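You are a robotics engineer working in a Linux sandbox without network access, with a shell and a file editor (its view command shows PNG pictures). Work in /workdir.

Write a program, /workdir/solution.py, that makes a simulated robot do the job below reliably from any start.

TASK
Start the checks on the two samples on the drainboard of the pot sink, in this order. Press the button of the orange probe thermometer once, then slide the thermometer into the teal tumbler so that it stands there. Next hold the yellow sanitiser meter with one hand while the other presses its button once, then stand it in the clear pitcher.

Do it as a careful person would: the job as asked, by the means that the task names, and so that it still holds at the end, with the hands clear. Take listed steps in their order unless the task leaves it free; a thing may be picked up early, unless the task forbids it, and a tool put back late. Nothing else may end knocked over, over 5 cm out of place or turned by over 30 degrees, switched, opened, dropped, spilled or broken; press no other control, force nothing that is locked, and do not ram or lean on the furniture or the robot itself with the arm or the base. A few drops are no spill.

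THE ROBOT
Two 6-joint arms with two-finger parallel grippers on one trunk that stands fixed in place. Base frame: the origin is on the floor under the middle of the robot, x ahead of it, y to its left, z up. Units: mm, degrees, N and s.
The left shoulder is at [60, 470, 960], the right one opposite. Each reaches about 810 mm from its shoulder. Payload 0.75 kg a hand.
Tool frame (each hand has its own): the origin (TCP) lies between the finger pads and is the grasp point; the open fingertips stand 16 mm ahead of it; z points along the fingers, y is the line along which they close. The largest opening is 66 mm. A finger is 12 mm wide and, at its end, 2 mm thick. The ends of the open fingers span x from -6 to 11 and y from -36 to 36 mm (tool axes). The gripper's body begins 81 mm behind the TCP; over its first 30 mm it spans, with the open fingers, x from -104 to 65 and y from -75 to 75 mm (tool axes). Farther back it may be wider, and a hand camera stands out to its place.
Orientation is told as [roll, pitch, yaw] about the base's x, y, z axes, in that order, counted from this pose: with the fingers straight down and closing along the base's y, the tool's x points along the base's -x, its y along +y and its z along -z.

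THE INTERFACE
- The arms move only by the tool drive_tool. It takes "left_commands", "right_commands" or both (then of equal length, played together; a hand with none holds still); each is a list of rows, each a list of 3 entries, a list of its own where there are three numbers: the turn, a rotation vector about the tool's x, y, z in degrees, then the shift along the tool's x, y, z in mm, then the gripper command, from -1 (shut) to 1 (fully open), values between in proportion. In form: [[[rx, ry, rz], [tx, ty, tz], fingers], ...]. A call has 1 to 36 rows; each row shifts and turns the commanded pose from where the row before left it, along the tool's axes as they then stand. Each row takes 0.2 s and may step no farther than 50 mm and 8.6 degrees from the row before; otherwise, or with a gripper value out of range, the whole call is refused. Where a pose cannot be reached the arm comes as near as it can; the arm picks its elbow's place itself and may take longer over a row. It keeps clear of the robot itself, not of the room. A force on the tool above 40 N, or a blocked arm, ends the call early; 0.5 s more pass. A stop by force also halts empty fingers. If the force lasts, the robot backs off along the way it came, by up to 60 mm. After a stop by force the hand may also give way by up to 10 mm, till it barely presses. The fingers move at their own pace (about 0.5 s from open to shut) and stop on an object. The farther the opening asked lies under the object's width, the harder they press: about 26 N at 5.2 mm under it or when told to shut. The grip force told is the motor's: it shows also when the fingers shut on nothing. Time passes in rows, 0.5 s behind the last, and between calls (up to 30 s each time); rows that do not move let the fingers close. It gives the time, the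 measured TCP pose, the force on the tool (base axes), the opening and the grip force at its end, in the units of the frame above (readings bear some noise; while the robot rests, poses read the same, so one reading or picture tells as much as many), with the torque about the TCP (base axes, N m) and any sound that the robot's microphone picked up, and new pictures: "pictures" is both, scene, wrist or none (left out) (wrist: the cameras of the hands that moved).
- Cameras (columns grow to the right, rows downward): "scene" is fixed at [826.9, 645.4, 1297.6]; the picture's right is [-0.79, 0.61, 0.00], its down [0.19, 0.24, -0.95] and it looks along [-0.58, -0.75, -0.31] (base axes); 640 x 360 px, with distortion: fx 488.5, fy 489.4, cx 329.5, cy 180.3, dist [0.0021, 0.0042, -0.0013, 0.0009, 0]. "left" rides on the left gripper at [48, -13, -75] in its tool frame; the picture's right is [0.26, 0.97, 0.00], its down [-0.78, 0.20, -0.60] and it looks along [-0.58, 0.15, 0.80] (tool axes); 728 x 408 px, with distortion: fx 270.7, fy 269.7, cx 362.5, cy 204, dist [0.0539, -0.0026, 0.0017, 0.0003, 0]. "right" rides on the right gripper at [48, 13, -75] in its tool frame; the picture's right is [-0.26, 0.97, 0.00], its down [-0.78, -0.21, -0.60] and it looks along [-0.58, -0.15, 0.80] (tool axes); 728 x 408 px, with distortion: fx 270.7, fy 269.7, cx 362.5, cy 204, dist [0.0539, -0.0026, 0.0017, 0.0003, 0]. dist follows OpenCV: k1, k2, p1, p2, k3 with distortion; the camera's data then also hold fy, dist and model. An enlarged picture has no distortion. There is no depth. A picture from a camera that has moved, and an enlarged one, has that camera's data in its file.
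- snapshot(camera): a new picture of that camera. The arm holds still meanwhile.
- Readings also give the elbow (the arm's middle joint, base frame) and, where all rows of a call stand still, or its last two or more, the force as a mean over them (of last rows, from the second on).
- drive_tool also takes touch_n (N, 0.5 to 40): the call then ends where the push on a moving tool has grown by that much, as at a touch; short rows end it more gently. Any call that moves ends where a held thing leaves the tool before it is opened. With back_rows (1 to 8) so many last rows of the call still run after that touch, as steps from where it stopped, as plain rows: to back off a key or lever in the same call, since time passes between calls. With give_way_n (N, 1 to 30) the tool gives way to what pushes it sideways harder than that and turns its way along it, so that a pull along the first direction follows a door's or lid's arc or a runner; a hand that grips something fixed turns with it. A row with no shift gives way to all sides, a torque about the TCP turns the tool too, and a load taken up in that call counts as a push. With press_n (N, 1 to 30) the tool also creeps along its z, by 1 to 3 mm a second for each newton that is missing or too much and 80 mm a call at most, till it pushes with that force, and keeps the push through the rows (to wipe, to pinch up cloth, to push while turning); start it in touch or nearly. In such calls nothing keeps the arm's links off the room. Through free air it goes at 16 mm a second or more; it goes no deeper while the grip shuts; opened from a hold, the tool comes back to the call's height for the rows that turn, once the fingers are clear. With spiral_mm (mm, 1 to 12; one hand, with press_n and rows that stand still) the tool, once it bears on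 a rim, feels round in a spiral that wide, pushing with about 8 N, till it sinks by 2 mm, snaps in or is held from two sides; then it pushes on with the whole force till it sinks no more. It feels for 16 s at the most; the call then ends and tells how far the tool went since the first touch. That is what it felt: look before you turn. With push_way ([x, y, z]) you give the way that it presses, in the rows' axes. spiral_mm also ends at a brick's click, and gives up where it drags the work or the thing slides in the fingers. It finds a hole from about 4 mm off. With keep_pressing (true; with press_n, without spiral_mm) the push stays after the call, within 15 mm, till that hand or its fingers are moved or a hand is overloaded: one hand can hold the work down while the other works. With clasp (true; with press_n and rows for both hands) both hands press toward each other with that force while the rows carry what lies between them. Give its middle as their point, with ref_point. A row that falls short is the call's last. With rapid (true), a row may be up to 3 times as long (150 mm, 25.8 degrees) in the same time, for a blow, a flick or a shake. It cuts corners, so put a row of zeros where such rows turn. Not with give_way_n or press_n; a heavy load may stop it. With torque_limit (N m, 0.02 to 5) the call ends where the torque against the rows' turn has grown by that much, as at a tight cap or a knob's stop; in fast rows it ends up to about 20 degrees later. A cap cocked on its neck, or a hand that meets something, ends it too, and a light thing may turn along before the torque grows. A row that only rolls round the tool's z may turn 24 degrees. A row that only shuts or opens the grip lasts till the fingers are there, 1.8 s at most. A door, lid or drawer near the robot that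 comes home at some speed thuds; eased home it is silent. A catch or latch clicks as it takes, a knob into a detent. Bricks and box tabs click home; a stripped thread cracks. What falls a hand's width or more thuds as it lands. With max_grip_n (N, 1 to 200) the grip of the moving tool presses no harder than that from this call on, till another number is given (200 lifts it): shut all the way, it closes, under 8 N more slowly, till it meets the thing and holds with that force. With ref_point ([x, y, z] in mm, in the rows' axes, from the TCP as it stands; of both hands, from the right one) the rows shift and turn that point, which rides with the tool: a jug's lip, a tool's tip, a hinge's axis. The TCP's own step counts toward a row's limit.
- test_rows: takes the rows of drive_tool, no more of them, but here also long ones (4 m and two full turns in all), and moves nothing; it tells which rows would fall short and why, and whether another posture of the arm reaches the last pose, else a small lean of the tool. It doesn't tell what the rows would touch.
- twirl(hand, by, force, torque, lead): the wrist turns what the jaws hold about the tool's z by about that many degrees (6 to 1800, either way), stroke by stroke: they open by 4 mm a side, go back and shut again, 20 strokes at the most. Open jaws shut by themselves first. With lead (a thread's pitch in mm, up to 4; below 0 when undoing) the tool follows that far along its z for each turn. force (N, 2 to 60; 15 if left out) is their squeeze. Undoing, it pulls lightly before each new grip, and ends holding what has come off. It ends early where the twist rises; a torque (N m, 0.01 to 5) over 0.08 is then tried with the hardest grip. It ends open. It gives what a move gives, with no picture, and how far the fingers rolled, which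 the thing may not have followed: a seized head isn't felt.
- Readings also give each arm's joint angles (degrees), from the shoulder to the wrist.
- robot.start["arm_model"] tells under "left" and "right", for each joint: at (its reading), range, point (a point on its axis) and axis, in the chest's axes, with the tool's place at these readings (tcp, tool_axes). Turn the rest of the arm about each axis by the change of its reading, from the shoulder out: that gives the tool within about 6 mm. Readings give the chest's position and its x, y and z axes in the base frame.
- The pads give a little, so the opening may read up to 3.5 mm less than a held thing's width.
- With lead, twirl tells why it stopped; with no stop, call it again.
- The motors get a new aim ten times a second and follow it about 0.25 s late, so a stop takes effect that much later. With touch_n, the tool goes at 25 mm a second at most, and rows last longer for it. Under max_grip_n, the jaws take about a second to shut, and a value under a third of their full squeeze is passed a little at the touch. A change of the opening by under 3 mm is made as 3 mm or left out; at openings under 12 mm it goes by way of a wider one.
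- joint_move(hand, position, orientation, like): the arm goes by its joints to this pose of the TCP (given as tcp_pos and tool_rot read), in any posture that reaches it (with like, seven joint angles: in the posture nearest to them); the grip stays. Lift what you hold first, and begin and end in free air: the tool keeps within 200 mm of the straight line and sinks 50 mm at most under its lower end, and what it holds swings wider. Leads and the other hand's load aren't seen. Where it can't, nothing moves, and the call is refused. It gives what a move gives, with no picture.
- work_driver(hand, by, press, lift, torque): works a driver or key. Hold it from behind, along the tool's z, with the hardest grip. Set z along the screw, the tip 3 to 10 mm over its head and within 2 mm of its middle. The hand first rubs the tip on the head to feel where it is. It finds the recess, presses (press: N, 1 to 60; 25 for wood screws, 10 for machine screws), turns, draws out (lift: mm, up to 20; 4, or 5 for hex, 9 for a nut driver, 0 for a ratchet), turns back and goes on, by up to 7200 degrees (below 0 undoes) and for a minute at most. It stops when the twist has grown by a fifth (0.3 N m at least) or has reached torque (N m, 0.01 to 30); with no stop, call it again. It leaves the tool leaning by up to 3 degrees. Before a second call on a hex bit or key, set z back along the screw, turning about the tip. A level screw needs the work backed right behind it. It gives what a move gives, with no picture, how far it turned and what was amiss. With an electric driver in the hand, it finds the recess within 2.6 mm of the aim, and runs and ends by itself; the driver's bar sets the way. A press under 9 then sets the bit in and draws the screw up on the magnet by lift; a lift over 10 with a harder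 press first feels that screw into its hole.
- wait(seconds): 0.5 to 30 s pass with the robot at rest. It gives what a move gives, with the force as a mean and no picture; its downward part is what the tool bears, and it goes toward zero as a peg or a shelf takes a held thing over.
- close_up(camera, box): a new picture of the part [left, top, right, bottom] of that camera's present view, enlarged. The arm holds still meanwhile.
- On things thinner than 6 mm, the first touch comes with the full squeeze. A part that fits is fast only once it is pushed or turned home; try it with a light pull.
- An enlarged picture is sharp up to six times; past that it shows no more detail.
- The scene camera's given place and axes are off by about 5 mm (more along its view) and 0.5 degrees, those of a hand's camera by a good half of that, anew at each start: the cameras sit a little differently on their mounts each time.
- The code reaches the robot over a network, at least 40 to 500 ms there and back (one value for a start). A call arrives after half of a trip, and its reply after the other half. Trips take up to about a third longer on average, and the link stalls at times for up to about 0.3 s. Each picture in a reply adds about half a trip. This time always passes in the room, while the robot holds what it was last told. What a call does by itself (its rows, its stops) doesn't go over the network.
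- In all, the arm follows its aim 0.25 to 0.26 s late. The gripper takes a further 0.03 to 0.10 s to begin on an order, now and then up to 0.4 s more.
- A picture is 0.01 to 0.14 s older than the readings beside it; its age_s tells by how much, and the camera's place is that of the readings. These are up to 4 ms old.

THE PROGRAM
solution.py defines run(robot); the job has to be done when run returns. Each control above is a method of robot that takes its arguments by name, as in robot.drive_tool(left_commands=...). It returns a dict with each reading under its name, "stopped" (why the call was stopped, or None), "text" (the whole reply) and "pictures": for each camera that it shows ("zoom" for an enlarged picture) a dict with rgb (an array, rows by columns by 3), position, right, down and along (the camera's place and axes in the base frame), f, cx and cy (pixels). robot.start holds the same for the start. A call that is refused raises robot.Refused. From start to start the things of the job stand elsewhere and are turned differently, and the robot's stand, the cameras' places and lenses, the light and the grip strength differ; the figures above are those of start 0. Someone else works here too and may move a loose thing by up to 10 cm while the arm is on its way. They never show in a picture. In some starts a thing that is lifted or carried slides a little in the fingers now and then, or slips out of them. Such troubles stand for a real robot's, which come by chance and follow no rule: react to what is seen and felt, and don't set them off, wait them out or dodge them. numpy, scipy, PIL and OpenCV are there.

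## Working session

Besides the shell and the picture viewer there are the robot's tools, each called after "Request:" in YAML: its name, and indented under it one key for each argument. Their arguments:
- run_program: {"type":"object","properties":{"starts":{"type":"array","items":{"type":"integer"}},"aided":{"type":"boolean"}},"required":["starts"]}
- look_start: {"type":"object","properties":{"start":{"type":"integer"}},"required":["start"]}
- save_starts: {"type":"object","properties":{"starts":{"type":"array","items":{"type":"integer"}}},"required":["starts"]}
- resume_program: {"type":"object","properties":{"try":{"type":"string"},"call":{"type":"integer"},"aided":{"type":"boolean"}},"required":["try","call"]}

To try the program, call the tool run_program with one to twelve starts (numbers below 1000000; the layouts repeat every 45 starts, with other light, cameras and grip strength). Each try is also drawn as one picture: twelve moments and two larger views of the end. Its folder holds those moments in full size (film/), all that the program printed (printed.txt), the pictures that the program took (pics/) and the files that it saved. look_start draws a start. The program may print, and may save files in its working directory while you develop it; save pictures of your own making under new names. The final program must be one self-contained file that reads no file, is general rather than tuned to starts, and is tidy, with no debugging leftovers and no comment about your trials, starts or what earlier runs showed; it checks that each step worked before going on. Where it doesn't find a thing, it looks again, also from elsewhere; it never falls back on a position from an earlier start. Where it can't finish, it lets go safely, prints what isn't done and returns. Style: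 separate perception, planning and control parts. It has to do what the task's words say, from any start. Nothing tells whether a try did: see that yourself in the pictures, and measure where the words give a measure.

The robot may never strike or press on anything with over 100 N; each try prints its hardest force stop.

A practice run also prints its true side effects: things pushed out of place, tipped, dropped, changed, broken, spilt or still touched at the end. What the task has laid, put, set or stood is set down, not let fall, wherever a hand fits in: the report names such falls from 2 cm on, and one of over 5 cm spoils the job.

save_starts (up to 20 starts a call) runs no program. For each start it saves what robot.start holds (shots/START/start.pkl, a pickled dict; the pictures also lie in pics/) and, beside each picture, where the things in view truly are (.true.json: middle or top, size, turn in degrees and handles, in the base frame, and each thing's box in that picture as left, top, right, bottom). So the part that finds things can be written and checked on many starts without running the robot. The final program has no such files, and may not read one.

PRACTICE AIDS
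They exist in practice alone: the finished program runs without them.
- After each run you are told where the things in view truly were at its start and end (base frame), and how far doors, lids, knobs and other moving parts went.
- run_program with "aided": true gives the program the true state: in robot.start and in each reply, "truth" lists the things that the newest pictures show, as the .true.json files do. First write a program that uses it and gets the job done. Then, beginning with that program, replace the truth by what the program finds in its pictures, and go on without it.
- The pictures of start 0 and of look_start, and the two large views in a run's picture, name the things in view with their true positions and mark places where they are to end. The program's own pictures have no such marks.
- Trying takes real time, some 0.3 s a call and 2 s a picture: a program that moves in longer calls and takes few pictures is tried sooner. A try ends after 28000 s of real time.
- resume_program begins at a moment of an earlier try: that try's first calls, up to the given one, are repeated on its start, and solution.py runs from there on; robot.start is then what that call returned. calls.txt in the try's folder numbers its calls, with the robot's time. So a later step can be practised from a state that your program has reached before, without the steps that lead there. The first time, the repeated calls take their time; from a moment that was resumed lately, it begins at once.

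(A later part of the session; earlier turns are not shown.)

Request:
run_program:
  starts: [183,184,185,186,187,188,189,190,191,192,193,194]
  aided: true

```text
start 183: the program ran to its end; ended at 334 s after 159 calls; force stops 0; side effects: none; picture: runs/043_start183/film.png
truly, at the start (base frame, mm): probe thermometer on key middle [660.0, 226.0, 922.0], slid to -0.0 (shut 0.0, open 4.0); probe thermometer middle [624.0, 141.0, 904.0], turned -23.0 degrees; teal cup top [478.0, 251.0, 897.0], turned -83.0 degrees; sanitiser meter middle [392.0, 63.0, 904.0], turned -132.0 degrees; sanitiser meter on key middle [464.0, -1.0, 922.0], slid to -0.0 (shut 0.0, open 4.0); tumbler middle [478.0, 251.0, 956.0], turned -83.0 degrees; pitcher middle [636.0, -120.0, 977.0], turned 34.0 degrees; round tub middle [725.0, 406.0, 947.0], turned -45.0 degrees
truly, at the end (base frame, mm): probe thermometer on key middle [492.0, 270.0, 1102.0], slid to -0.0 (shut 0.0, open 4.0); probe thermometer middle [485.0, 261.0, 1009.0], turned -37.0 degrees; teal cup top [478.0, 251.0, 897.0], turned -83.0 degrees; sanitiser meter middle [597.0, -142.0, 1004.0], turned 110.0 degrees; sanitiser meter on key middle [567.0, -152.0, 1097.0], slid to -0.0 (shut 0.0, open 4.0); pitcher sink top [609.0, -138.0, 897.0], turned 34.0 degrees; tumbler middle [478.0, 251.0, 956.0], turned -83.0 degrees
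truly, parts that move: probe thermometer on key slides from 0 (shut) to 4 (open) mm: -0 at the start, -0 to 4 on the way, -0 at the end; sanitiser meter on key slides from 0 (shut) to 4 (open) mm: -0 at the start, -0 to 3.9 on the way, -0 at the end

start 184: the program ran to its end; ended at 267 s after 133 calls; force stops 0; side effects: none; picture: runs/043_start184/film.png
truly, at the start (base frame, mm): probe thermometer on key middle [548.0, 145.0, 922.0], slid to -0.0 (shut 0.0, open 4.0); probe thermometer middle [557.0, 52.0, 904.0], turned 5.0 degrees; teal cup top [471.0, 249.0, 897.0], turned -35.0 degrees; sanitiser meter middle [361.0, 42.0, 904.0], turned 143.0 degrees; sanitiser meter on key middle [303.0, -35.0, 922.0], slid to -0.0 (shut 0.0, open 4.0); pitcher sink top [380.0, -143.0, 897.0], turned 0.0 degrees; pitcher middle [412.0, -143.0, 977.0], turned 0.0 degrees; tumbler middle [471.0, 249.0, 956.0], turned -35.0 degrees
truly, at the end (base frame, mm): probe thermometer on key middle [495.0, 247.0, 1102.0], slid to -0.0 (shut 0.0, open 4.0); probe thermometer middle [484.0, 248.0, 1009.0], turned -87.0 degrees; teal cup top [471.0, 249.0, 897.0], turned -35.0 degrees; sanitiser meter middle [383.0, -131.0, 1004.0], turned -15.0 degrees; sanitiser meter on key middle [392.0, -100.0, 1097.0], slid to -0.0 (shut 0.0, open 4.0); tumbler middle [471.0, 249.0, 956.0], turned -35.0 degrees; pitcher middle [412.0, -143.0, 977.0], turned 0.0 degrees
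truly, parts that move: probe thermometer on key slides from 0 (shut) to 4 (open) mm: -0 at the start, -0 to 2.9 on the way, -0 at the end; sanitiser meter on key slides from 0 (shut) to 4 (open) mm: -0 at the start, -0 to 2.9 on the way, -0 at the end

start 185: the program ran to its end; ended at 296 s after 151 calls; force stops 0; side effects: none; picture: runs/043_start185/film.png
truly, at the start (base frame, mm): probe thermometer on key middle [666.0, 177.0, 922.0], slid to -0.0 (shut 0.0, open 4.0); probe thermometer middle [585.0, 132.0, 904.0], turned -61.0 degrees; teal cup top [514.0, 294.0, 897.0], turned -5.0 degrees; sanitiser meter middle [401.0, 195.0, 904.0], turned 164.0 degrees; sanitiser meter on key middle [374.0, 102.0, 922.0], slid to -0.0 (shut 0.0, open 4.0); pitcher middle [587.0, -172.0, 977.0], turned -20.0 degrees; tumbler middle [514.0, 294.0, 956.0], turned -5.0 degrees
truly, at the end (base frame, mm): probe thermometer on key middle [527.0, 313.0, 1103.0], slid to -0.0 (shut 0.0, open 4.0); probe thermometer middle [521.0, 305.0, 1009.0], turned -38.0 degrees; teal cup top [514.0, 294.0, 897.0], turned -5.0 degrees; sanitiser meter middle [551.0, -172.0, 1004.0], turned -30.0 degrees; sanitiser meter on key middle [518.0, -226.0, 1079.0], slid to -0.0 (shut 0.0, open 4.0); tumbler middle [514.0, 294.0, 956.0], turned -5.0 degrees; pitcher middle [587.0, -172.0, 977.0], turned -20.0 degrees
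truly, parts that move: probe thermometer on key slides from 0 (shut) to 4 (open) mm: -0 at the start, -0 to 3.4 on the way, -0 at the end; sanitiser meter on key slides from 0 (shut) to 4 (open) mm: -0 at the start, -0 to 3.5 on the way, -0 at the end

start 186: the program ran to its end; ended at 255 s after 131 calls; force stops 0; side effects: none; picture: runs/043_start186/film.png
truly, at the start (base frame, mm): probe thermometer on key middle [484.0, 227.0, 922.0], slid to -0.0 (shut 0.0, open 4.0); probe thermometer middle [525.0, 144.0, 904.0], turned 26.0 degrees; teal cup top [379.0, 321.0, 897.0], turned -90.0 degrees; sanitiser meter middle [360.0, 119.0, 904.0], turned 149.0 degrees; sanitiser meter on key middle [310.0, 37.0, 922.0], slid to -0.0 (shut 0.0, open 4.0); pitcher middle [371.0, -80.0, 977.0], turned 0.0 degrees; tumbler middle [379.0, 321.0, 956.0], turned -90.0 degrees
truly, at the end (base frame, mm): probe thermometer on key middle [380.0, 297.0, 1102.0], slid to -0.0 (shut 0.0, open 4.0); probe thermometer middle [380.0, 308.0, 1009.0], turned -179.0 degrees; teal cup top [379.0, 321.0, 897.0], turned -90.0 degrees; sanitiser meter middle [343.0, -92.0, 1004.0], turned -164.0 degrees; sanitiser meter on key middle [351.0, -123.0, 1097.0], slid to -0.0 (shut 0.0, open 4.0); tumbler middle [379.0, 321.0, 956.0], turned -90.0 degrees; pitcher middle [371.0, -80.0, 977.0], turned 0.0 degrees
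truly, parts that move: probe thermometer on key slides from 0 (shut) to 4 (open) mm: -0 at the start, -0 to 2.6 on the way, -0 at the end; sanitiser meter on key slides from 0 (shut) to 4 (open) mm: -0 at the start, -0 to 4 on the way, -0 at the end

start 187: the program ran to its end; ended at 276 s after 135 calls; force stops 0; side effects: none; picture: runs/043_start187/film.png
truly, at the start (base frame, mm): probe thermometer on key middle [556.0, 125.0, 922.0], slid to -0.0 (shut 0.0, open 4.0); probe thermometer middle [565.0, 32.0, 904.0], turned 6.0 degrees; teal cup top [367.0, 190.0, 897.0], turned 123.0 degrees; sanitiser meter middle [456.0, -23.0, 904.0], turned -17.0 degrees; sanitiser meter on key middle [484.0, 70.0, 922.0], slid to -0.0 (shut 0.0, open 4.0); tumbler middle [367.0, 190.0, 956.0], turned 123.0 degrees; pitcher middle [412.0, -221.0, 977.0], turned 0.0 degrees
truly, at the end (base frame, mm): probe thermometer middle [355.0, 188.0, 1009.0], turned -82.0 degrees; teal cup top [367.0, 190.0, 897.0], turned 123.0 degrees; sanitiser meter middle [383.0, -209.0, 1004.0], turned -13.0 degrees; sanitiser meter on key middle [391.0, -178.0, 1097.0], slid to -0.0 (shut 0.0, open 4.0); pitcher middle [412.0, -221.0, 977.0], turned 0.0 degrees; tumbler middle [367.0, 190.0, 956.0], turned 123.0 degrees
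truly, parts that move: probe thermometer on key slides from 0 (shut) to 4 (open) mm: -0 at the start, -0 to 2.6 on the way, -0 at the end; sanitiser meter on key slides from 0 (shut) to 4 (open) mm: -0 at the start, -0 to 2.8 on the way, -0 at the end

start 188: the program ran to its end; ended at 300 s after 150 calls; force stops 0; side effects: none; picture: runs/043_start188/film.png
truly, at the start (base frame, mm): probe thermometer on key middle [498.0, 38.0, 922.0], slid to -0.0 (shut 0.0, open 4.0); probe thermometer middle [529.0, 125.0, 904.0], turned 160.0 degrees; sanitiser meter middle [412.0, 85.0, 904.0], turned -167.0 degrees; sanitiser meter on key middle [434.0, -9.0, 922.0], slid to -0.0 (shut 0.0, open 4.0); pitcher middle [412.0, -115.0, 977.0], turned 0.0 degrees; tumbler middle [412.0, 333.0, 956.0], turned 175.0 degrees
truly, at the end (base frame, mm): sanitiser meter middle [382.0, -127.0, 1004.0], turned -164.0 degrees; sanitiser meter on key middle [392.0, -158.0, 1097.0], slid to -0.0 (shut 0.0, open 4.0); tumbler middle [412.0, 333.0, 956.0], turned 175.0 degrees; pitcher middle [412.0, -115.0, 977.0], turned 0.0 degrees
truly, parts that move: probe thermometer on key slides from 0 (shut) to 4 (open) mm: -0 at the start, -0 to 2.9 on the way, -0 at the end; sanitiser meter on key slides from 0 (shut) to 4 (open) mm: -0 at the start, -0 to 3.2 on the way, -0 at the end
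Trouble: the tumbler is not seen

start 189: the program ran to its end; ended at 403 s after 185 calls; force stops 0; side effects: none; picture: runs/043_start189/film.png
truly, at the start (base frame, mm): probe thermometer on key middle [593.0, -119.0, 922.0], slid to -0.0 (shut 0.0, open 4.0); probe thermometer middle [509.0, -79.0, 904.0], turned -115.0 degrees; teal cup top [446.0, 103.0, 897.0], turned 37.0 degrees; sanitiser meter middle [338.0, -58.0, 904.0], turned 180.0 degrees; sanitiser meter on key middle [338.0, -155.0, 922.0], slid to -0.0 (shut 0.0, open 4.0); pitcher sink top [347.0, -304.0, 897.0], turned -21.0 degrees; pitcher middle [377.0, -315.0, 977.0], turned -21.0 degrees; tumbler middle [446.0, 103.0, 956.0], turned 37.0 degrees
truly, at the end (base frame, mm): probe thermometer on key middle [466.0, 116.0, 1102.0], slid to -0.0 (shut 0.0, open 4.0); probe thermometer middle [457.0, 109.0, 1009.0], turned -56.0 degrees; teal cup top [446.0, 103.0, 897.0], turned 37.0 degrees; sanitiser meter middle [348.0, -292.0, 1004.0], turned 1.0 degrees; sanitiser meter on key middle [348.0, -260.0, 1097.0], slid to -0.0 (shut 0.0, open 4.0); pitcher middle [377.0, -315.0, 977.0], turned -21.0 degrees; tumbler middle [446.0, 103.0, 956.0], turned 37.0 degrees
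truly, parts that move: probe thermometer on key slides from 0 (shut) to 4 (open) mm: -0 at the start, -0 to 3.8 on the way, -0 at the end; sanitiser meter on key slides from 0 (shut) to 4 (open) mm: -0 at the start, -0 to 3.3 on the way, -0 at the end
Trouble: the meter is not where it was

start 190: the program ran to its end; ended at 296 s after 142 calls; force stops 0; side effects: none; picture: runs/043_start190/film.png
truly, at the start (base frame, mm): probe thermometer on key middle [572.0, 123.0, 922.0], slid to -0.0 (shut 0.0, open 4.0); probe thermometer middle [555.0, 32.0, 904.0], turned -11.0 degrees; teal cup top [471.0, 233.0, 897.0], turned 118.0 degrees; sanitiser meter middle [433.0, 41.0, 904.0], turned 180.0 degrees; sanitiser meter on key middle [433.0, -55.0, 922.0], slid to -0.0 (shut 0.0, open 4.0); tumbler middle [471.0, 233.0, 956.0], turned 118.0 degrees; pitcher middle [538.0, -228.0, 977.0], turned -8.0 degrees
truly, at the end (base frame, mm): probe thermometer on key middle [493.0, 236.0, 1103.0], slid to -0.0 (shut 0.0, open 4.0); probe thermometer middle [484.0, 234.0, 1009.0], turned -83.0 degrees; teal cup top [471.0, 233.0, 897.0], turned 118.0 degrees; sanitiser meter middle [510.0, -212.0, 1004.0], turned -28.0 degrees; sanitiser meter on key middle [525.0, -184.0, 1097.0], slid to -0.0 (shut 0.0, open 4.0); tumbler middle [471.0, 233.0, 956.0], turned 118.0 degrees; pitcher middle [538.0, -228.0, 977.0], turned -8.0 degrees
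truly, parts that move: probe thermometer on key slides from 0 (shut) to 4 (open) mm: -0 at the start, -0 to 4 on the way, -0 at the end; sanitiser meter on key slides from 0 (shut) to 4 (open) mm: -0 at the start, -0 to 3.3 on the way, -0 at the end

start 191: the program ran to its end; ended at 242 s after 133 calls; force stops 0; side effects: none; picture: runs/043_start191/film.png
truly, at the start (base frame, mm): probe thermometer on key middle [510.0, 103.0, 922.0], slid to -0.0 (shut 0.0, open 4.0); probe thermometer middle [559.0, 24.0, 904.0], turned 32.0 degrees; teal cup top [366.0, 226.0, 897.0], turned 86.0 degrees; sanitiser meter middle [412.0, 3.0, 904.0], turned 12.0 degrees; sanitiser meter on key middle [391.0, 97.0, 922.0], slid to -0.0 (shut 0.0, open 4.0); pitcher middle [412.0, -225.0, 977.0], turned 0.0 degrees; tumbler middle [366.0, 226.0, 956.0], turned 86.0 degrees; glass rinser star middle [380.0, 1110.0, 909.0], slid to -0.0 (shut 0.0, open 8.0)
truly, at the end (base frame, mm): probe thermometer middle [378.0, 223.0, 1009.0], turned -97.0 degrees; teal cup top [366.0, 226.0, 897.0], turned 86.0 degrees; sanitiser meter middle [380.0, -214.0, 1004.0], turned 0.0 degrees; sanitiser meter on key middle [380.0, -182.0, 1097.0], slid to -0.0 (shut 0.0, open 4.0); pitcher middle [412.0, -225.0, 977.0], turned 0.0 degrees; tumbler middle [366.0, 226.0, 956.0], turned 86.0 degrees
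truly, parts that move: probe thermometer on key slides from 0 (shut) to 4 (open) mm: -0 at the start, -0 to 3 on the way, -0 at the end; sanitiser meter on key slides from 0 (shut) to 4 (open) mm: -0 at the start, -0 to 3.6 on the way, -0 at the end; glass rinser star slides from 0 (shut) to 8 (open) mm: -0 at the start, -0 to -0 on the way, -0 at the end

start 192: the program ran to its end; ended at 322 s after 155 calls; force stops 0; side effects: none; picture: runs/043_start192/film.png
truly, at the start (base frame, mm): probe thermometer on key middle [567.0, 58.0, 922.0], slid to -0.0 (shut 0.0, open 4.0); probe thermometer middle [510.0, 131.0, 904.0], turned -142.0 degrees; teal cup top [338.0, 231.0, 897.0], turned -29.0 degrees; sanitiser meter middle [363.0, 21.0, 904.0], turned -3.0 degrees; sanitiser meter on key middle [368.0, 118.0, 922.0], slid to -0.0 (shut 0.0, open 4.0); tumbler middle [338.0, 231.0, 956.0], turned -29.0 degrees; pitcher middle [365.0, -180.0, 977.0], turned 0.0 degrees
truly, at the end (base frame, mm): probe thermometer middle [337.0, 218.0, 1009.0], turned -179.0 degrees; teal cup top [338.0, 231.0, 897.0], turned -29.0 degrees; sanitiser meter middle [329.0, -170.0, 1004.0], turned 28.0 degrees; sanitiser meter on key middle [313.0, -141.0, 1097.0], slid to -0.0 (shut 0.0, open 4.0); tumbler middle [338.0, 231.0, 956.0], turned -29.0 degrees; pitcher middle [365.0, -180.0, 977.0], turned 0.0 degrees
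truly, parts that move: probe thermometer on key slides from 0 (shut) to 4 (open) mm: -0 at the start, -0 to 4 on the way, -0 at the end; sanitiser meter on key slides from 0 (shut) to 4 (open) mm: -0 at the start, -0 to 2.5 on the way, -0 at the end

start 193: the program ran to its end; ended at 341 s after 149 calls; force stops 0; side effects: none; picture: runs/043_start193/film.png
truly, at the start (base frame, mm): probe thermometer on key middle [577.0, -82.0, 922.0], slid to -0.0 (shut 0.0, open 4.0); probe thermometer middle [529.0, -3.0, 904.0], turned -149.0 degrees; teal cup top [429.0, 228.0, 897.0], turned 20.0 degrees; sanitiser meter middle [402.0, 8.0, 904.0], turned 178.0 degrees; sanitiser meter on key middle [399.0, -88.0, 922.0], slid to -0.0 (shut 0.0, open 4.0); pitcher middle [399.0, -207.0, 977.0], turned 180.0 degrees; tumbler middle [429.0, 228.0, 956.0], turned 20.0 degrees
truly, at the end (base frame, mm): probe thermometer on key middle [429.0, 204.0, 1103.0], slid to -0.0 (shut 0.0, open 4.0); probe thermometer middle [430.0, 215.0, 1009.0], turned -168.0 degrees; sanitiser meter middle [439.0, -198.0, 1005.0], turned -29.0 degrees; sanitiser meter on key middle [452.0, -169.0, 1097.0], slid to -0.0 (shut 0.0, open 4.0); pitcher middle [399.0, -207.0, 977.0], turned 180.0 degrees; tumbler middle [429.0, 228.0, 956.0], turned 20.0 degrees
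truly, parts that move: probe thermometer on key slides from 0 (shut) to 4 (open) mm: -0 at the start, -0 to 3.1 on the way, -0 at the end; sanitiser meter on key slides from 0 (shut) to 4 (open) mm: -0 at the start, -0 to 3.1 on the way, -0 at the end

start 194: the program ran to its end; ended at 350 s after 180 calls; force stops 0; side effects: none; picture: runs/043_start194/film.png
truly, at the start (base frame, mm): probe thermometer on key middle [568.0, -53.0, 922.0], slid to -0.0 (shut 0.0, open 4.0); probe thermometer middle [596.0, -141.0, 904.0], turned 18.0 degrees; teal cup top [472.0, 140.0, 897.0], turned -117.0 degrees; sanitiser meter middle [337.0, -17.0, 904.0], turned -16.0 degrees; sanitiser meter on key middle [364.0, 76.0, 922.0], slid to -0.0 (shut 0.0, open 4.0); pitcher middle [364.0, -290.0, 977.0], turned 148.0 degrees; tumbler middle [472.0, 140.0, 956.0], turned -117.0 degrees
truly, at the end (base frame, mm): probe thermometer on key middle [496.0, 136.0, 1103.0], slid to -0.0 (shut 0.0, open 4.0); probe thermometer middle [485.0, 136.0, 1009.0], turned -110.0 degrees; teal cup top [472.0, 140.0, 897.0], turned -117.0 degrees; sanitiser meter middle [396.0, -295.0, 1004.0], turned -15.0 degrees; sanitiser meter on key middle [403.0, -264.0, 1097.0], slid to -0.0 (shut 0.0, open 4.0); pitcher sink top [391.0, -307.0, 897.0], turned 148.0 degrees; pitcher middle [364.0, -290.0, 977.0], turned 148.0 degrees; tumbler middle [472.0, 140.0, 956.0], turned -117.0 degrees
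truly, parts that move: probe thermometer on key slides from 0 (shut) to 4 (open) mm: -0 at the start, -0 to 4 on the way, -0 at the end; sanitiser meter on key slides from 0 (shut) to 4 (open) mm: -0 at the start, -0 to 3.3 on the way, -0 at the end
Trouble: the thermometer is not where it was
```

View /workdir/runs/043_start188/film.png

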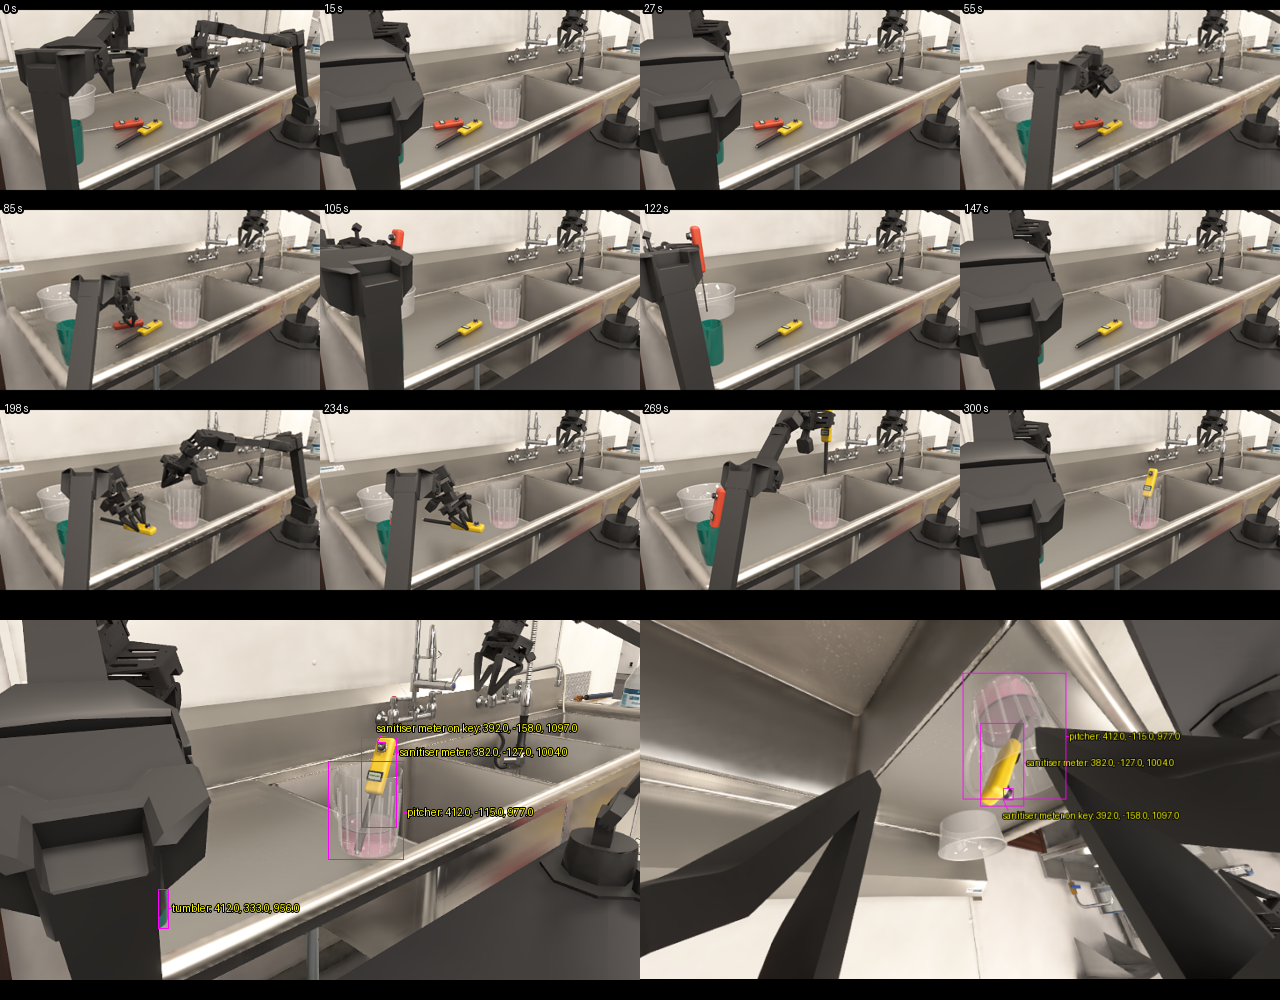

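```bash
cd /workdir/dev; grep "tumbler\|thermometer \(True\|False\)\|TROUBLE" ../runs/043_start188/dev.txt | cut -c1-170 | head -70
```

```text
[3 3]   see scene tumbler False  
[3 3]   see scene thermometer True  (q0.83 d[  0   0 -12  -3   0   0] ok) (q0.83 d[  0   0 -12  -3   0   0] ok) err [ 1.6 -2.5 -0. ] [ 0.3 -1.9 -0. ]
[6 15]   see scene tumbler False  
[6 15]   see scene thermometer True  (q0.81 d[ 3 12 -6 -3  0  0] ok) err [ 3.9 -4.1 -0. ] [ 2.7 -3.5 -0. ]
[8 17]   see left tumbler True  (q0.82 d[ 0  0 16 -2 -5  0] ok) (q0.82 d[ 0  0 16 -2 -5  0] ok) err [ 2.6 -6.1]
[8 17]   see left thermometer True  (q0.84 d[ 8  3 -4  0  0 -1] ok) err [ 5.6 -5.8 -0. ] [ 4.9 -5.4 -0. ]
[10 17]   see scene tumbler False  err [ 4.7 -3.7]
[11 17]   see scene thermometer True  (q0.69 d[ 1  3 -3 -4 -1 -2] ok) err [10.5 -7.   0. ] [11.5 -7.3 -0. ]
[14 17]   see left tumbler True  (q0.80 d[ 1  0  3 -1 -3  0] ok) err [ 9.7 -5.4]
[14 17]   see left thermometer True  (q0.84 d[ 2  6 -2  1 -1  0] ok) err [11.9 -8.   0. ] [12.7 -8.1 -0. ]
[15 17]   see right tumbler False  err [ 9.1 -5.1]
[15 17]   see right thermometer False  err [11.1 -8.5  0. ] [12.1 -8.7 -0. ]
[16 17]   see scene tumbler False  err [ 9.1 -5.1]
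[16 17]   see scene thermometer True  (q0.83 d[ 0  4 -1 -3  0  2] ok) err [11.7 -8.7  0. ] [12.5 -8.9 -0. ]
[17 17]   see scene tumbler False  err [ 9.3 -5.2]
[17 17]   see scene thermometer True  (q0.83 d[ 1  4 -1 -2  0  1] ok) err [11.8 -8.7  0. ] [12.6 -8.8 -0. ]
[21 39]   see left thermometer True  (q0.97 d[ -1 -13  -8  -1   0   0] ok) err [ 4.7 -0.9  0. ] [ 5.5 -1.   0. ]
[24 43]   see left thermometer True  (q0.95 d[ 1 -3  1  1  0  0] ok) err [0.9 0.5 0.1] [ 1.4  0.5 -0. ]
[36 66]   see scene tumbler False  err [2.  1.5]
[36 66]   see scene thermometer True  (q0.83 d[ 2  9 -3 -3  0  1] ok) err [0.9 0.5 0.1] [ 1.4  0.5 -0. ]
[36 66] stand thermometer tumbler
[40 79]   see left thermometer True  (q0.95 d[ 0 -1 -2  0  0  0] ok) err [0.  1.  0.1] [ 0.4  1.  -0. ]
[43 82]   see left thermometer True  (q0.95 d[-1 -1 -2  0  0  0] ok) err [-1.2  1.7  0. ] [-1.   1.8  0. ]
[48 89]   see left thermometer True  (q0.94 d[-1  1 -2  7  0  0] ok) err [-2.4  1.8  0.6] [-2.   1.2  1.3] held tip[10.6  0.5  0.7] b-10 s-9 w1 A
[51 99]   see left thermometer True  (q0.88 d[0 0 0 2 0 0] ok) err [-4.2  6.2  0.9] [-3.4  6.1  0.9] held tip[10.8  0.4  1. ] b-10 s-8 w1 A
[52 99]   see scene tumbler False  err [-0.4  2.3]
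[52 99]   see scene thermometer False  err [-4.2  6.2  0.9] [-3.4  6.1  0.9] held tip[10.8  0.4  1. ] b-10 s-8 w1 A
[53 99]   see left tumbler False  err [-0.4  2.3]
[54 99]   see right tumbler False  err [-0.4  2.3]
[54 99]   see right thermometer False  err [-4.2  6.2  0.9] [-2.4  6.1  0.9] held tip[10.8  0.4  1. ] b-10 s-8 w1 A
[54 99] TROUBLE the tumbler is not seen
[56 102]   see scene tumbler False  err [-0.4  2.3]
[56 102]   see scene thermometer False  err [-3.7  5.2  1.2] [-2.9  5.9  1.2] held tip[10.8  0.4  1. ] b-10 s-8 w1 A
[58 104]   see right tumbler False  err [-0.4  2.3]
[58 104]   see right thermometer False  err [-4.6  5.1  1.3] [-3.8  5.8  1.3] held tip[10.8  0.4  1. ] b-10 s-8 w1 A
[59 104]   see scene tumbler False  err [-0.4  2.4]
[61 111]   see right tumbler True  (q0.93 d[-19  22  -6   0  -2   0] ok) err [-0.9  2.2]
[61 111]   see right thermometer False  err [-3.9  5.5  0.3] [-3.2  6.2  0.3] held tip[10.8  0.4  1. ] b-10 s-8 w1 A
[63 117] stand thermometer tumbler
[65 122]   see left thermometer True  (q0.84 d[0 0 0 0 0 0] ok) err [-6.1  3.3  0.1] [-5.1  3.6 -0.4] held tip[10.7  0.4  0.9] b-10 s-8 w0 A
[66 122]   see scene tumbler True  (q0.97 d[-13   5   6  -1  -2   0] ok) err [-2.4  1.9]
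[66 122]   see scene thermometer True  (q0.64 d[ 0  9 -2 -5  0  0] ok) err [-6.6  2.9  0.7] [-6.5  3.2  0.2] held tip[10.7  0.4  0.9] b-10 s-9 w0 A
[67 122]   see left tumbler False  err [-3.3  1.5]
[70 127]   see left thermometer True  (q0.86 d[0 0 0 1 0 0] ok) err [-6.3  2.9 -0.4] [-5.1  3.3 -0.2] held tip[10.7  0.3  1. ] b-10 s-8 w1 A
[71 127]   see scene tumbler True  (q0.97 d[-14   5   7  -1  -1   0] ok) err [-4.1  1.8]
[71 127]   see scene thermometer True  (q0.95 d[-2  9 -2 -4  0 -1] ok) err [-7.   1.9  1. ] [-6.2  2.2  0.2] held tip[10.8  0.3  1.2] b-10 s-9 w1 A
[72 127]   see left tumbler True  (q0.99 d[-2 -1  3 -2  1  0] ok) err [-4.9  1.8]
[76 134]   see left thermometer True  (q0.93 d[ -6   0 -11   4   8   1] ok) err [-7.1  3.   0.5] [-7.   3.8  0. ]
[80 147]   see scene tumbler False  err [-4.4  2.5]
[80 147]   see scene thermometer False  err [-7.1  3.   0.5] [-7.   3.8  0. ]
[81 147]   see scene thermometer False  err [-7.1  3.   0.5] [-7.   3.8  0. ]
[112 228]   see scene tumbler False  err [-4.4  3.8]
[112 228]   see scene thermometer False  
[113 228]   see scene thermometer False  
[116 234]   see scene tumbler True  (q0.93 d[-10   3   6   0   0   0] ok) err [-4.4  3.8]
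[116 234]   see scene thermometer False  
[148 299]   see scene tumbler False  err [-5.5  3.1]
[148 299]   see scene thermometer False  
[149 299]   see scene thermometer False  
```

Request:
run_program:
  starts: [195,196,197,198,199,200,201,202,203,204,205,206]
  aided: true

```text
start 195: the program ran to its end; ended at 339 s after 146 calls; force stops 0; side effects: none; picture: runs/044_start195/film.png
truly, at the start (base frame, mm): probe thermometer on key middle [575.0, 200.0, 922.0], slid to -0.0 (shut 0.0, open 4.0); probe thermometer middle [566.0, 108.0, 904.0], turned -5.0 degrees; teal cup top [308.0, 120.0, 897.0], turned 88.0 degrees; sanitiser meter middle [380.0, 74.0, 904.0], turned 180.0 degrees; sanitiser meter on key middle [380.0, -23.0, 922.0], slid to -0.0 (shut 0.0, open 4.0); pitcher middle [412.0, -148.0, 977.0], turned 0.0 degrees; tumbler middle [308.0, 120.0, 956.0], turned 88.0 degrees
truly, at the end (base frame, mm): probe thermometer on key middle [332.0, 119.0, 1102.0], slid to -0.0 (shut 0.0, open 4.0); probe thermometer middle [321.0, 120.0, 1009.0], turned -92.0 degrees; teal cup top [308.0, 120.0, 897.0], turned 88.0 degrees; sanitiser meter middle [391.0, -147.0, 1004.0], turned -87.0 degrees; sanitiser meter on key middle [424.0, -145.0, 1097.0], slid to -0.0 (shut 0.0, open 4.0); pitcher middle [412.0, -148.0, 977.0], turned 0.0 degrees; tumbler middle [308.0, 120.0, 956.0], turned 88.0 degrees
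truly, parts that move: probe thermometer on key slides from 0 (shut) to 4 (open) mm: -0 at the start, -0 to 2.8 on the way, -0 at the end; sanitiser meter on key slides from 0 (shut) to 4 (open) mm: -0 at the start, -0 to 3.6 on the way, -0 at the end

start 196: the program ran to its end; ended at 322 s after 165 calls; force stops 0; side effects: none; picture: runs/044_start196/film.png
truly, at the start (base frame, mm): probe thermometer on key middle [461.0, 166.0, 922.0], slid to -0.0 (shut 0.0, open 4.0); probe thermometer middle [482.0, 76.0, 904.0], turned 13.0 degrees; teal cup top [457.0, 277.0, 897.0], turned -164.0 degrees; sanitiser meter middle [361.0, 118.0, 904.0], turned 179.0 degrees; sanitiser meter on key middle [360.0, 22.0, 922.0], slid to -0.0 (shut 0.0, open 4.0); tumbler middle [457.0, 277.0, 956.0], turned -164.0 degrees; pitcher middle [407.0, -188.0, 977.0], turned 169.0 degrees
truly, at the end (base frame, mm): probe thermometer on key middle [480.0, 276.0, 1103.0], slid to -0.0 (shut 0.0, open 4.0); probe thermometer middle [469.0, 275.0, 1009.0], turned -94.0 degrees; teal cup top [457.0, 277.0, 897.0], turned -164.0 degrees; sanitiser meter middle [436.0, -182.0, 1004.0], turned 1.0 degrees; sanitiser meter on key middle [436.0, -149.0, 1097.0], slid to -0.0 (shut 0.0, open 4.0); tumbler middle [457.0, 277.0, 956.0], turned -164.0 degrees; pitcher middle [407.0, -188.0, 977.0], turned 169.0 degrees
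truly, parts that move: probe thermometer on key slides from 0 (shut) to 4 (open) mm: -0 at the start, -0 to 2.8 on the way, -0 at the end; sanitiser meter on key slides from 0 (shut) to 4 (open) mm: -0 at the start, -0 to 3.7 on the way, -0 at the end

start 197: the program ran to its end; ended at 314 s after 162 calls; force stops 0; side effects: none; picture: runs/044_start197/film.png
truly, at the start (base frame, mm): probe thermometer on key middle [462.0, 302.0, 922.0], slid to -0.0 (shut 0.0, open 4.0); probe thermometer middle [460.0, 209.0, 904.0], turned -2.0 degrees; teal cup top [370.0, 276.0, 897.0], turned -90.0 degrees; sanitiser meter middle [380.0, 117.0, 904.0], turned 180.0 degrees; sanitiser meter on key middle [380.0, 21.0, 922.0], slid to -0.0 (shut 0.0, open 4.0); tumbler middle [370.0, 276.0, 956.0], turned -90.0 degrees; pitcher middle [356.0, -153.0, 977.0], turned 67.0 degrees
truly, at the end (base frame, mm): probe thermometer on key middle [365.0, 252.0, 1102.0], slid to -0.0 (shut 0.0, open 4.0); probe thermometer middle [367.0, 263.0, 1009.0], turned 174.0 degrees; teal cup top [370.0, 276.0, 897.0], turned -90.0 degrees; sanitiser meter middle [356.0, -182.0, 1004.0], turned -88.0 degrees; sanitiser meter on key middle [388.0, -182.0, 1097.0], slid to -0.0 (shut 0.0, open 4.0); tumbler middle [370.0, 276.0, 956.0], turned -90.0 degrees; pitcher middle [357.0, -153.0, 977.0], turned 67.0 degrees
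truly, parts that move: probe thermometer on key slides from 0 (shut) to 4 (open) mm: -0 at the start, -0 to 3.6 on the way, -0 at the end; sanitiser meter on key slides from 0 (shut) to 4 (open) mm: -0 at the start, -0 to 2.6 on the way, -0 at the end

start 198: the program ran to its end; ended at 487 s after 192 calls; force stops 0; side effects: none; picture: runs/044_start198/film.png
truly, at the start (base frame, mm): probe thermometer on key middle [697.0, 239.0, 922.0], slid to -0.0 (shut 0.0, open 4.0); probe thermometer middle [633.0, 172.0, 904.0], turned -44.0 degrees; teal cup top [356.0, 272.0, 897.0], turned -171.0 degrees; sanitiser meter middle [460.0, 191.0, 904.0], turned 180.0 degrees; sanitiser meter on key middle [460.0, 95.0, 922.0], slid to -0.0 (shut 0.0, open 4.0); tumbler middle [356.0, 272.0, 956.0], turned -171.0 degrees; pitcher middle [394.0, -52.0, 977.0], turned -85.0 degrees
truly, at the end (base frame, mm): probe thermometer middle [367.0, 280.0, 1009.0], turned -45.0 degrees; teal cup top [356.0, 272.0, 897.0], turned -171.0 degrees; sanitiser meter middle [380.0, -26.0, 1004.0], turned 104.0 degrees; sanitiser meter on key middle [348.0, -33.0, 1097.0], slid to -0.0 (shut 0.0, open 4.0); tumbler middle [356.0, 272.0, 956.0], turned -171.0 degrees; pitcher middle [394.0, -52.0, 977.0], turned -85.0 degrees
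truly, parts that move: probe thermometer on key slides from 0 (shut) to 4 (open) mm: -0 at the start, -0 to 3.4 on the way, -0 at the end; sanitiser meter on key slides from 0 (shut) to 4 (open) mm: -0 at the start, -0 to 2.8 on the way, -0 at the end
Trouble: the left arm stopped: stopped in row 5 (left hand): the held thing left the tool; the commanded pose is now the measured one

start 199: the program ran to its end; ended at 324 s after 147 calls; force stops 0; side effects: none; picture: runs/044_start199/film.png
truly, at the start (base frame, mm): probe thermometer on key middle [574.0, 133.0, 922.0], slid to -0.0 (shut 0.0, open 4.0); probe thermometer middle [538.0, 48.0, 904.0], turned -23.0 degrees; teal cup top [484.0, 248.0, 897.0], turned 130.0 degrees; sanitiser meter middle [430.0, 51.0, 904.0], turned 180.0 degrees; sanitiser meter on key middle [430.0, -45.0, 922.0], slid to -0.0 (shut 0.0, open 4.0); tumbler middle [484.0, 248.0, 956.0], turned 130.0 degrees; pitcher middle [477.0, -165.0, 977.0], turned 2.0 degrees
truly, at the end (base frame, mm): probe thermometer on key middle [506.0, 252.0, 1103.0], slid to -0.0 (shut 0.0, open 4.0); probe thermometer middle [496.0, 252.0, 1009.0], turned -72.0 degrees; teal cup top [484.0, 248.0, 897.0], turned 130.0 degrees; sanitiser meter middle [456.0, -166.0, 1004.0], turned -89.0 degrees; sanitiser meter on key middle [489.0, -166.0, 1097.0], slid to -0.0 (shut 0.0, open 4.0); tumbler middle [484.0, 248.0, 956.0], turned 130.0 degrees; pitcher middle [477.0, -165.0, 977.0], turned 2.0 degrees
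truly, parts that move: probe thermometer on key slides from 0 (shut) to 4 (open) mm: -0 at the start, -0 to 2.8 on the way, -0 at the end; sanitiser meter on key slides from 0 (shut) to 4 (open) mm: -0 at the start, -0 to 2.5 on the way, -0 at the end

start 200: the program ran to its end; ended at 405 s after 177 calls; force stops 0; side effects: none; picture: runs/044_start200/film.png
truly, at the start (base frame, mm): probe thermometer on key middle [615.0, 239.0, 922.0], slid to -0.0 (shut 0.0, open 4.0); probe thermometer middle [595.0, 149.0, 904.0], turned -12.0 degrees; teal cup top [443.0, 279.0, 897.0], turned 80.0 degrees; sanitiser meter middle [399.0, 91.0, 904.0], turned 180.0 degrees; sanitiser meter on key middle [399.0, -5.0, 922.0], slid to -0.0 (shut 0.0, open 4.0); pitcher middle [415.0, -178.0, 977.0], turned 18.0 degrees; tumbler middle [443.0, 279.0, 956.0], turned 80.0 degrees
truly, at the end (base frame, mm): probe thermometer on key middle [465.0, 284.0, 1103.0], slid to -0.0 (shut 0.0, open 4.0); probe thermometer middle [455.0, 282.0, 1009.0], turned -78.0 degrees; teal cup top [443.0, 279.0, 897.0], turned 80.0 degrees; sanitiser meter middle [386.0, -200.0, 1004.0], turned -3.0 degrees; sanitiser meter on key middle [383.0, -264.0, 1079.0], slid to -0.0 (shut 0.0, open 4.0); pitcher middle [415.0, -178.0, 977.0], turned 18.0 degrees; tumbler middle [443.0, 279.0, 956.0], turned 80.0 degrees
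truly, parts that move: probe thermometer on key slides from 0 (shut) to 4 (open) mm: -0 at the start, -0 to 4 on the way, -0 at the end; sanitiser meter on key slides from 0 (shut) to 4 (open) mm: -0 at the start, -0 to 3.1 on the way, -0 at the end
Trouble: the meter is not where it was

start 201: the program ran to its end; ended at 466 s after 201 calls; force stops 0; side effects: none; picture: runs/044_start201/film.png
truly, at the start (base frame, mm): probe thermometer on key middle [574.0, -161.0, 922.0], slid to -0.0 (shut 0.0, open 4.0); probe thermometer middle [599.0, -72.0, 904.0], turned 164.0 degrees; teal cup top [423.0, 146.0, 897.0], turned -89.0 degrees; sanitiser meter middle [460.0, -68.0, 904.0], turned 156.0 degrees; sanitiser meter on key middle [421.0, -157.0, 922.0], slid to -0.0 (shut 0.0, open 4.0); pitcher middle [412.0, -329.0, 977.0], turned 0.0 degrees; tumbler middle [423.0, 146.0, 956.0], turned -89.0 degrees
truly, at the end (base frame, mm): probe thermometer on key middle [432.0, 123.0, 1103.0], slid to -0.0 (shut 0.0, open 4.0); probe thermometer middle [427.0, 133.0, 1009.0], turned -171.0 degrees; teal cup top [423.0, 146.0, 897.0], turned -89.0 degrees; sanitiser meter middle [386.0, -320.0, 1004.0], turned -33.0 degrees; sanitiser meter on key middle [404.0, -293.0, 1097.0], slid to -0.0 (shut 0.0, open 4.0); pitcher sink top [380.0, -329.0, 897.0], turned 0.0 degrees; pitcher middle [412.0, -329.0, 977.0], turned 0.0 degrees; tumbler middle [423.0, 146.0, 956.0], turned -89.0 degrees
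truly, parts that move: probe thermometer on key slides from 0 (shut) to 4 (open) mm: -0 at the start, -0 to 3.3 on the way, -0 at the end; sanitiser meter on key slides from 0 (shut) to 4 (open) mm: -0 at the start, -0 to 2.7 on the way, -0 at the end
Trouble: the thermometer is not where it was

start 202: the program ran to its end; ended at 356 s after 163 calls; force stops 0; side effects: none; picture: runs/044_start202/film.png
truly, at the start (base frame, mm): probe thermometer on key middle [510.0, 91.0, 922.0], slid to -0.0 (shut 0.0, open 4.0); probe thermometer middle [504.0, 183.0, 904.0], turned -176.0 degrees; teal cup top [395.0, 276.0, 897.0], turned 130.0 degrees; sanitiser meter middle [430.0, 61.0, 904.0], turned 180.0 degrees; sanitiser meter on key middle [430.0, -35.0, 922.0], slid to -0.0 (shut 0.0, open 4.0); tumbler middle [395.0, 276.0, 956.0], turned 130.0 degrees; pitcher middle [578.0, -125.0, 977.0], turned -14.0 degrees
truly, at the end (base frame, mm): probe thermometer on key middle [400.0, 270.0, 1114.0], slid to -0.0 (shut 0.0, open 4.0); probe thermometer middle [398.0, 253.0, 1021.0], turned 174.0 degrees; teal cup top [395.0, 276.0, 897.0], turned 130.0 degrees; sanitiser meter middle [536.0, -119.0, 1004.0], turned -75.0 degrees; sanitiser meter on key middle [474.0, -136.0, 1079.0], slid to -0.0 (shut 0.0, open 4.0); tumbler middle [395.0, 276.0, 956.0], turned 130.0 degrees; pitcher middle [578.0, -125.0, 977.0], turned -14.0 degrees
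truly, parts that move: probe thermometer on key slides from 0 (shut) to 4 (open) mm: -0 at the start, -0 to 3.6 on the way, -0 at the end; sanitiser meter on key slides from 0 (shut) to 4 (open) mm: -0 at the start, -0 to 3 on the way, -0 at the end
Trouble: the meter is not where it was

start 203: the simulator could not run this start; take another

start 204: the program ran to its end; ended at 375 s after 158 calls; force stops 0; side effects: none; picture: runs/044_start204/film.png
truly, at the start (base frame, mm): probe thermometer on key middle [475.0, -129.0, 922.0], slid to -0.0 (shut 0.0, open 4.0); probe thermometer middle [567.0, -122.0, 904.0], turned 95.0 degrees; teal cup top [430.0, 239.0, 897.0], turned -154.0 degrees; sanitiser meter middle [409.0, 27.0, 904.0], turned -95.0 degrees; sanitiser meter on key middle [505.0, 18.0, 922.0], slid to -0.0 (shut 0.0, open 4.0); pitcher sink top [380.0, -245.0, 897.0], turned 0.0 degrees; tumbler middle [430.0, 239.0, 956.0], turned -154.0 degrees; pitcher middle [412.0, -245.0, 977.0], turned 0.0 degrees
truly, at the end (base frame, mm): probe thermometer on key middle [434.0, 215.0, 1103.0], slid to -0.0 (shut 0.0, open 4.0); probe thermometer middle [432.0, 226.0, 1009.0], turned -161.0 degrees; sanitiser meter middle [382.0, -233.0, 1004.0], turned -13.0 degrees; sanitiser meter on key middle [391.0, -202.0, 1097.0], slid to -0.0 (shut 0.0, open 4.0); pitcher middle [412.0, -245.0, 977.0], turned 0.0 degrees; tumbler middle [430.0, 239.0, 956.0], turned -154.0 degrees
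truly, parts that move: probe thermometer on key slides from 0 (shut) to 4 (open) mm: -0 at the start, -0 to 3.3 on the way, -0 at the end; sanitiser meter on key slides from 0 (shut) to 4 (open) mm: -0 at the start, -0 to 4 on the way, -0 at the end

start 205: the program ran to its end; ended at 284 s after 138 calls; force stops 0; side effects: none; picture: runs/044_start205/film.png
truly, at the start (base frame, mm): probe thermometer on key middle [455.0, 151.0, 922.0], slid to -0.0 (shut 0.0, open 4.0); probe thermometer middle [546.0, 136.0, 904.0], turned 81.0 degrees; teal cup top [463.0, 239.0, 897.0], turned 76.0 degrees; sanitiser meter middle [383.0, 91.0, 904.0], turned 180.0 degrees; sanitiser meter on key middle [383.0, -5.0, 922.0], slid to -0.0 (shut 0.0, open 4.0); pitcher middle [415.0, -130.0, 977.0], turned 0.0 degrees; tumbler middle [463.0, 239.0, 956.0], turned 76.0 degrees
truly, at the end (base frame, mm): probe thermometer on key middle [425.0, 284.0, 1091.0], slid to -0.0 (shut 0.0, open 4.0); probe thermometer middle [453.0, 248.0, 1009.0], turned -142.0 degrees; teal cup top [463.0, 239.0, 897.0], turned 76.0 degrees; sanitiser meter middle [383.0, -119.0, 1004.0], turned -180.0 degrees; sanitiser meter on key middle [383.0, -55.0, 1079.0], slid to -0.0 (shut 0.0, open 4.0); tumbler middle [463.0, 239.0, 956.0], turned 76.0 degrees; pitcher middle [415.0, -130.0, 977.0], turned 0.0 degrees
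truly, parts that move: probe thermometer on key slides from 0 (shut) to 4 (open) mm: -0 at the start, -0 to 2.9 on the way, -0 at the end; sanitiser meter on key slides from 0 (shut) to 4 (open) mm: -0 at the start, -0 to 2.7 on the way, -0 at the end

start 206: the program ran to its end; ended at 359 s after 142 calls; force stops 0; side effects: none; picture: runs/044_start206/film.png
truly, at the start (base frame, mm): probe thermometer on key middle [554.0, 313.0, 922.0], slid to -0.0 (shut 0.0, open 4.0); probe thermometer middle [533.0, 223.0, 904.0], turned -13.0 degrees; teal cup top [424.0, 343.0, 897.0], turned 13.0 degrees; sanitiser meter middle [431.0, 141.0, 904.0], turned 180.0 degrees; sanitiser meter on key middle [431.0, 45.0, 922.0], slid to -0.0 (shut 0.0, open 4.0); tumbler middle [424.0, 343.0, 956.0], turned 13.0 degrees; pitcher middle [564.0, -85.0, 977.0], turned 63.0 degrees
truly, at the end (base frame, mm): probe thermometer on key middle [428.0, 320.0, 1103.0], slid to -0.0 (shut 0.0, open 4.0); probe thermometer middle [427.0, 331.0, 1009.0], turned -168.0 degrees; teal cup top [424.0, 343.0, 897.0], turned 13.0 degrees; sanitiser meter middle [538.0, -118.0, 1004.0], turned 111.0 degrees; sanitiser meter on key middle [506.0, -127.0, 1097.0], slid to -0.0 (shut 0.0, open 4.0); tumbler middle [424.0, 343.0, 956.0], turned 13.0 degrees; pitcher middle [564.0, -85.0, 977.0], turned 63.0 degrees
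truly, parts that move: probe thermometer on key slides from 0 (shut) to 4 (open) mm: -0 at the start, -0 to 3.5 on the way, -0 at the end; sanitiser meter on key slides from 0 (shut) to 4 (open) mm: -0 at the start, -0 to 2.9 on the way, -0 at the end
```

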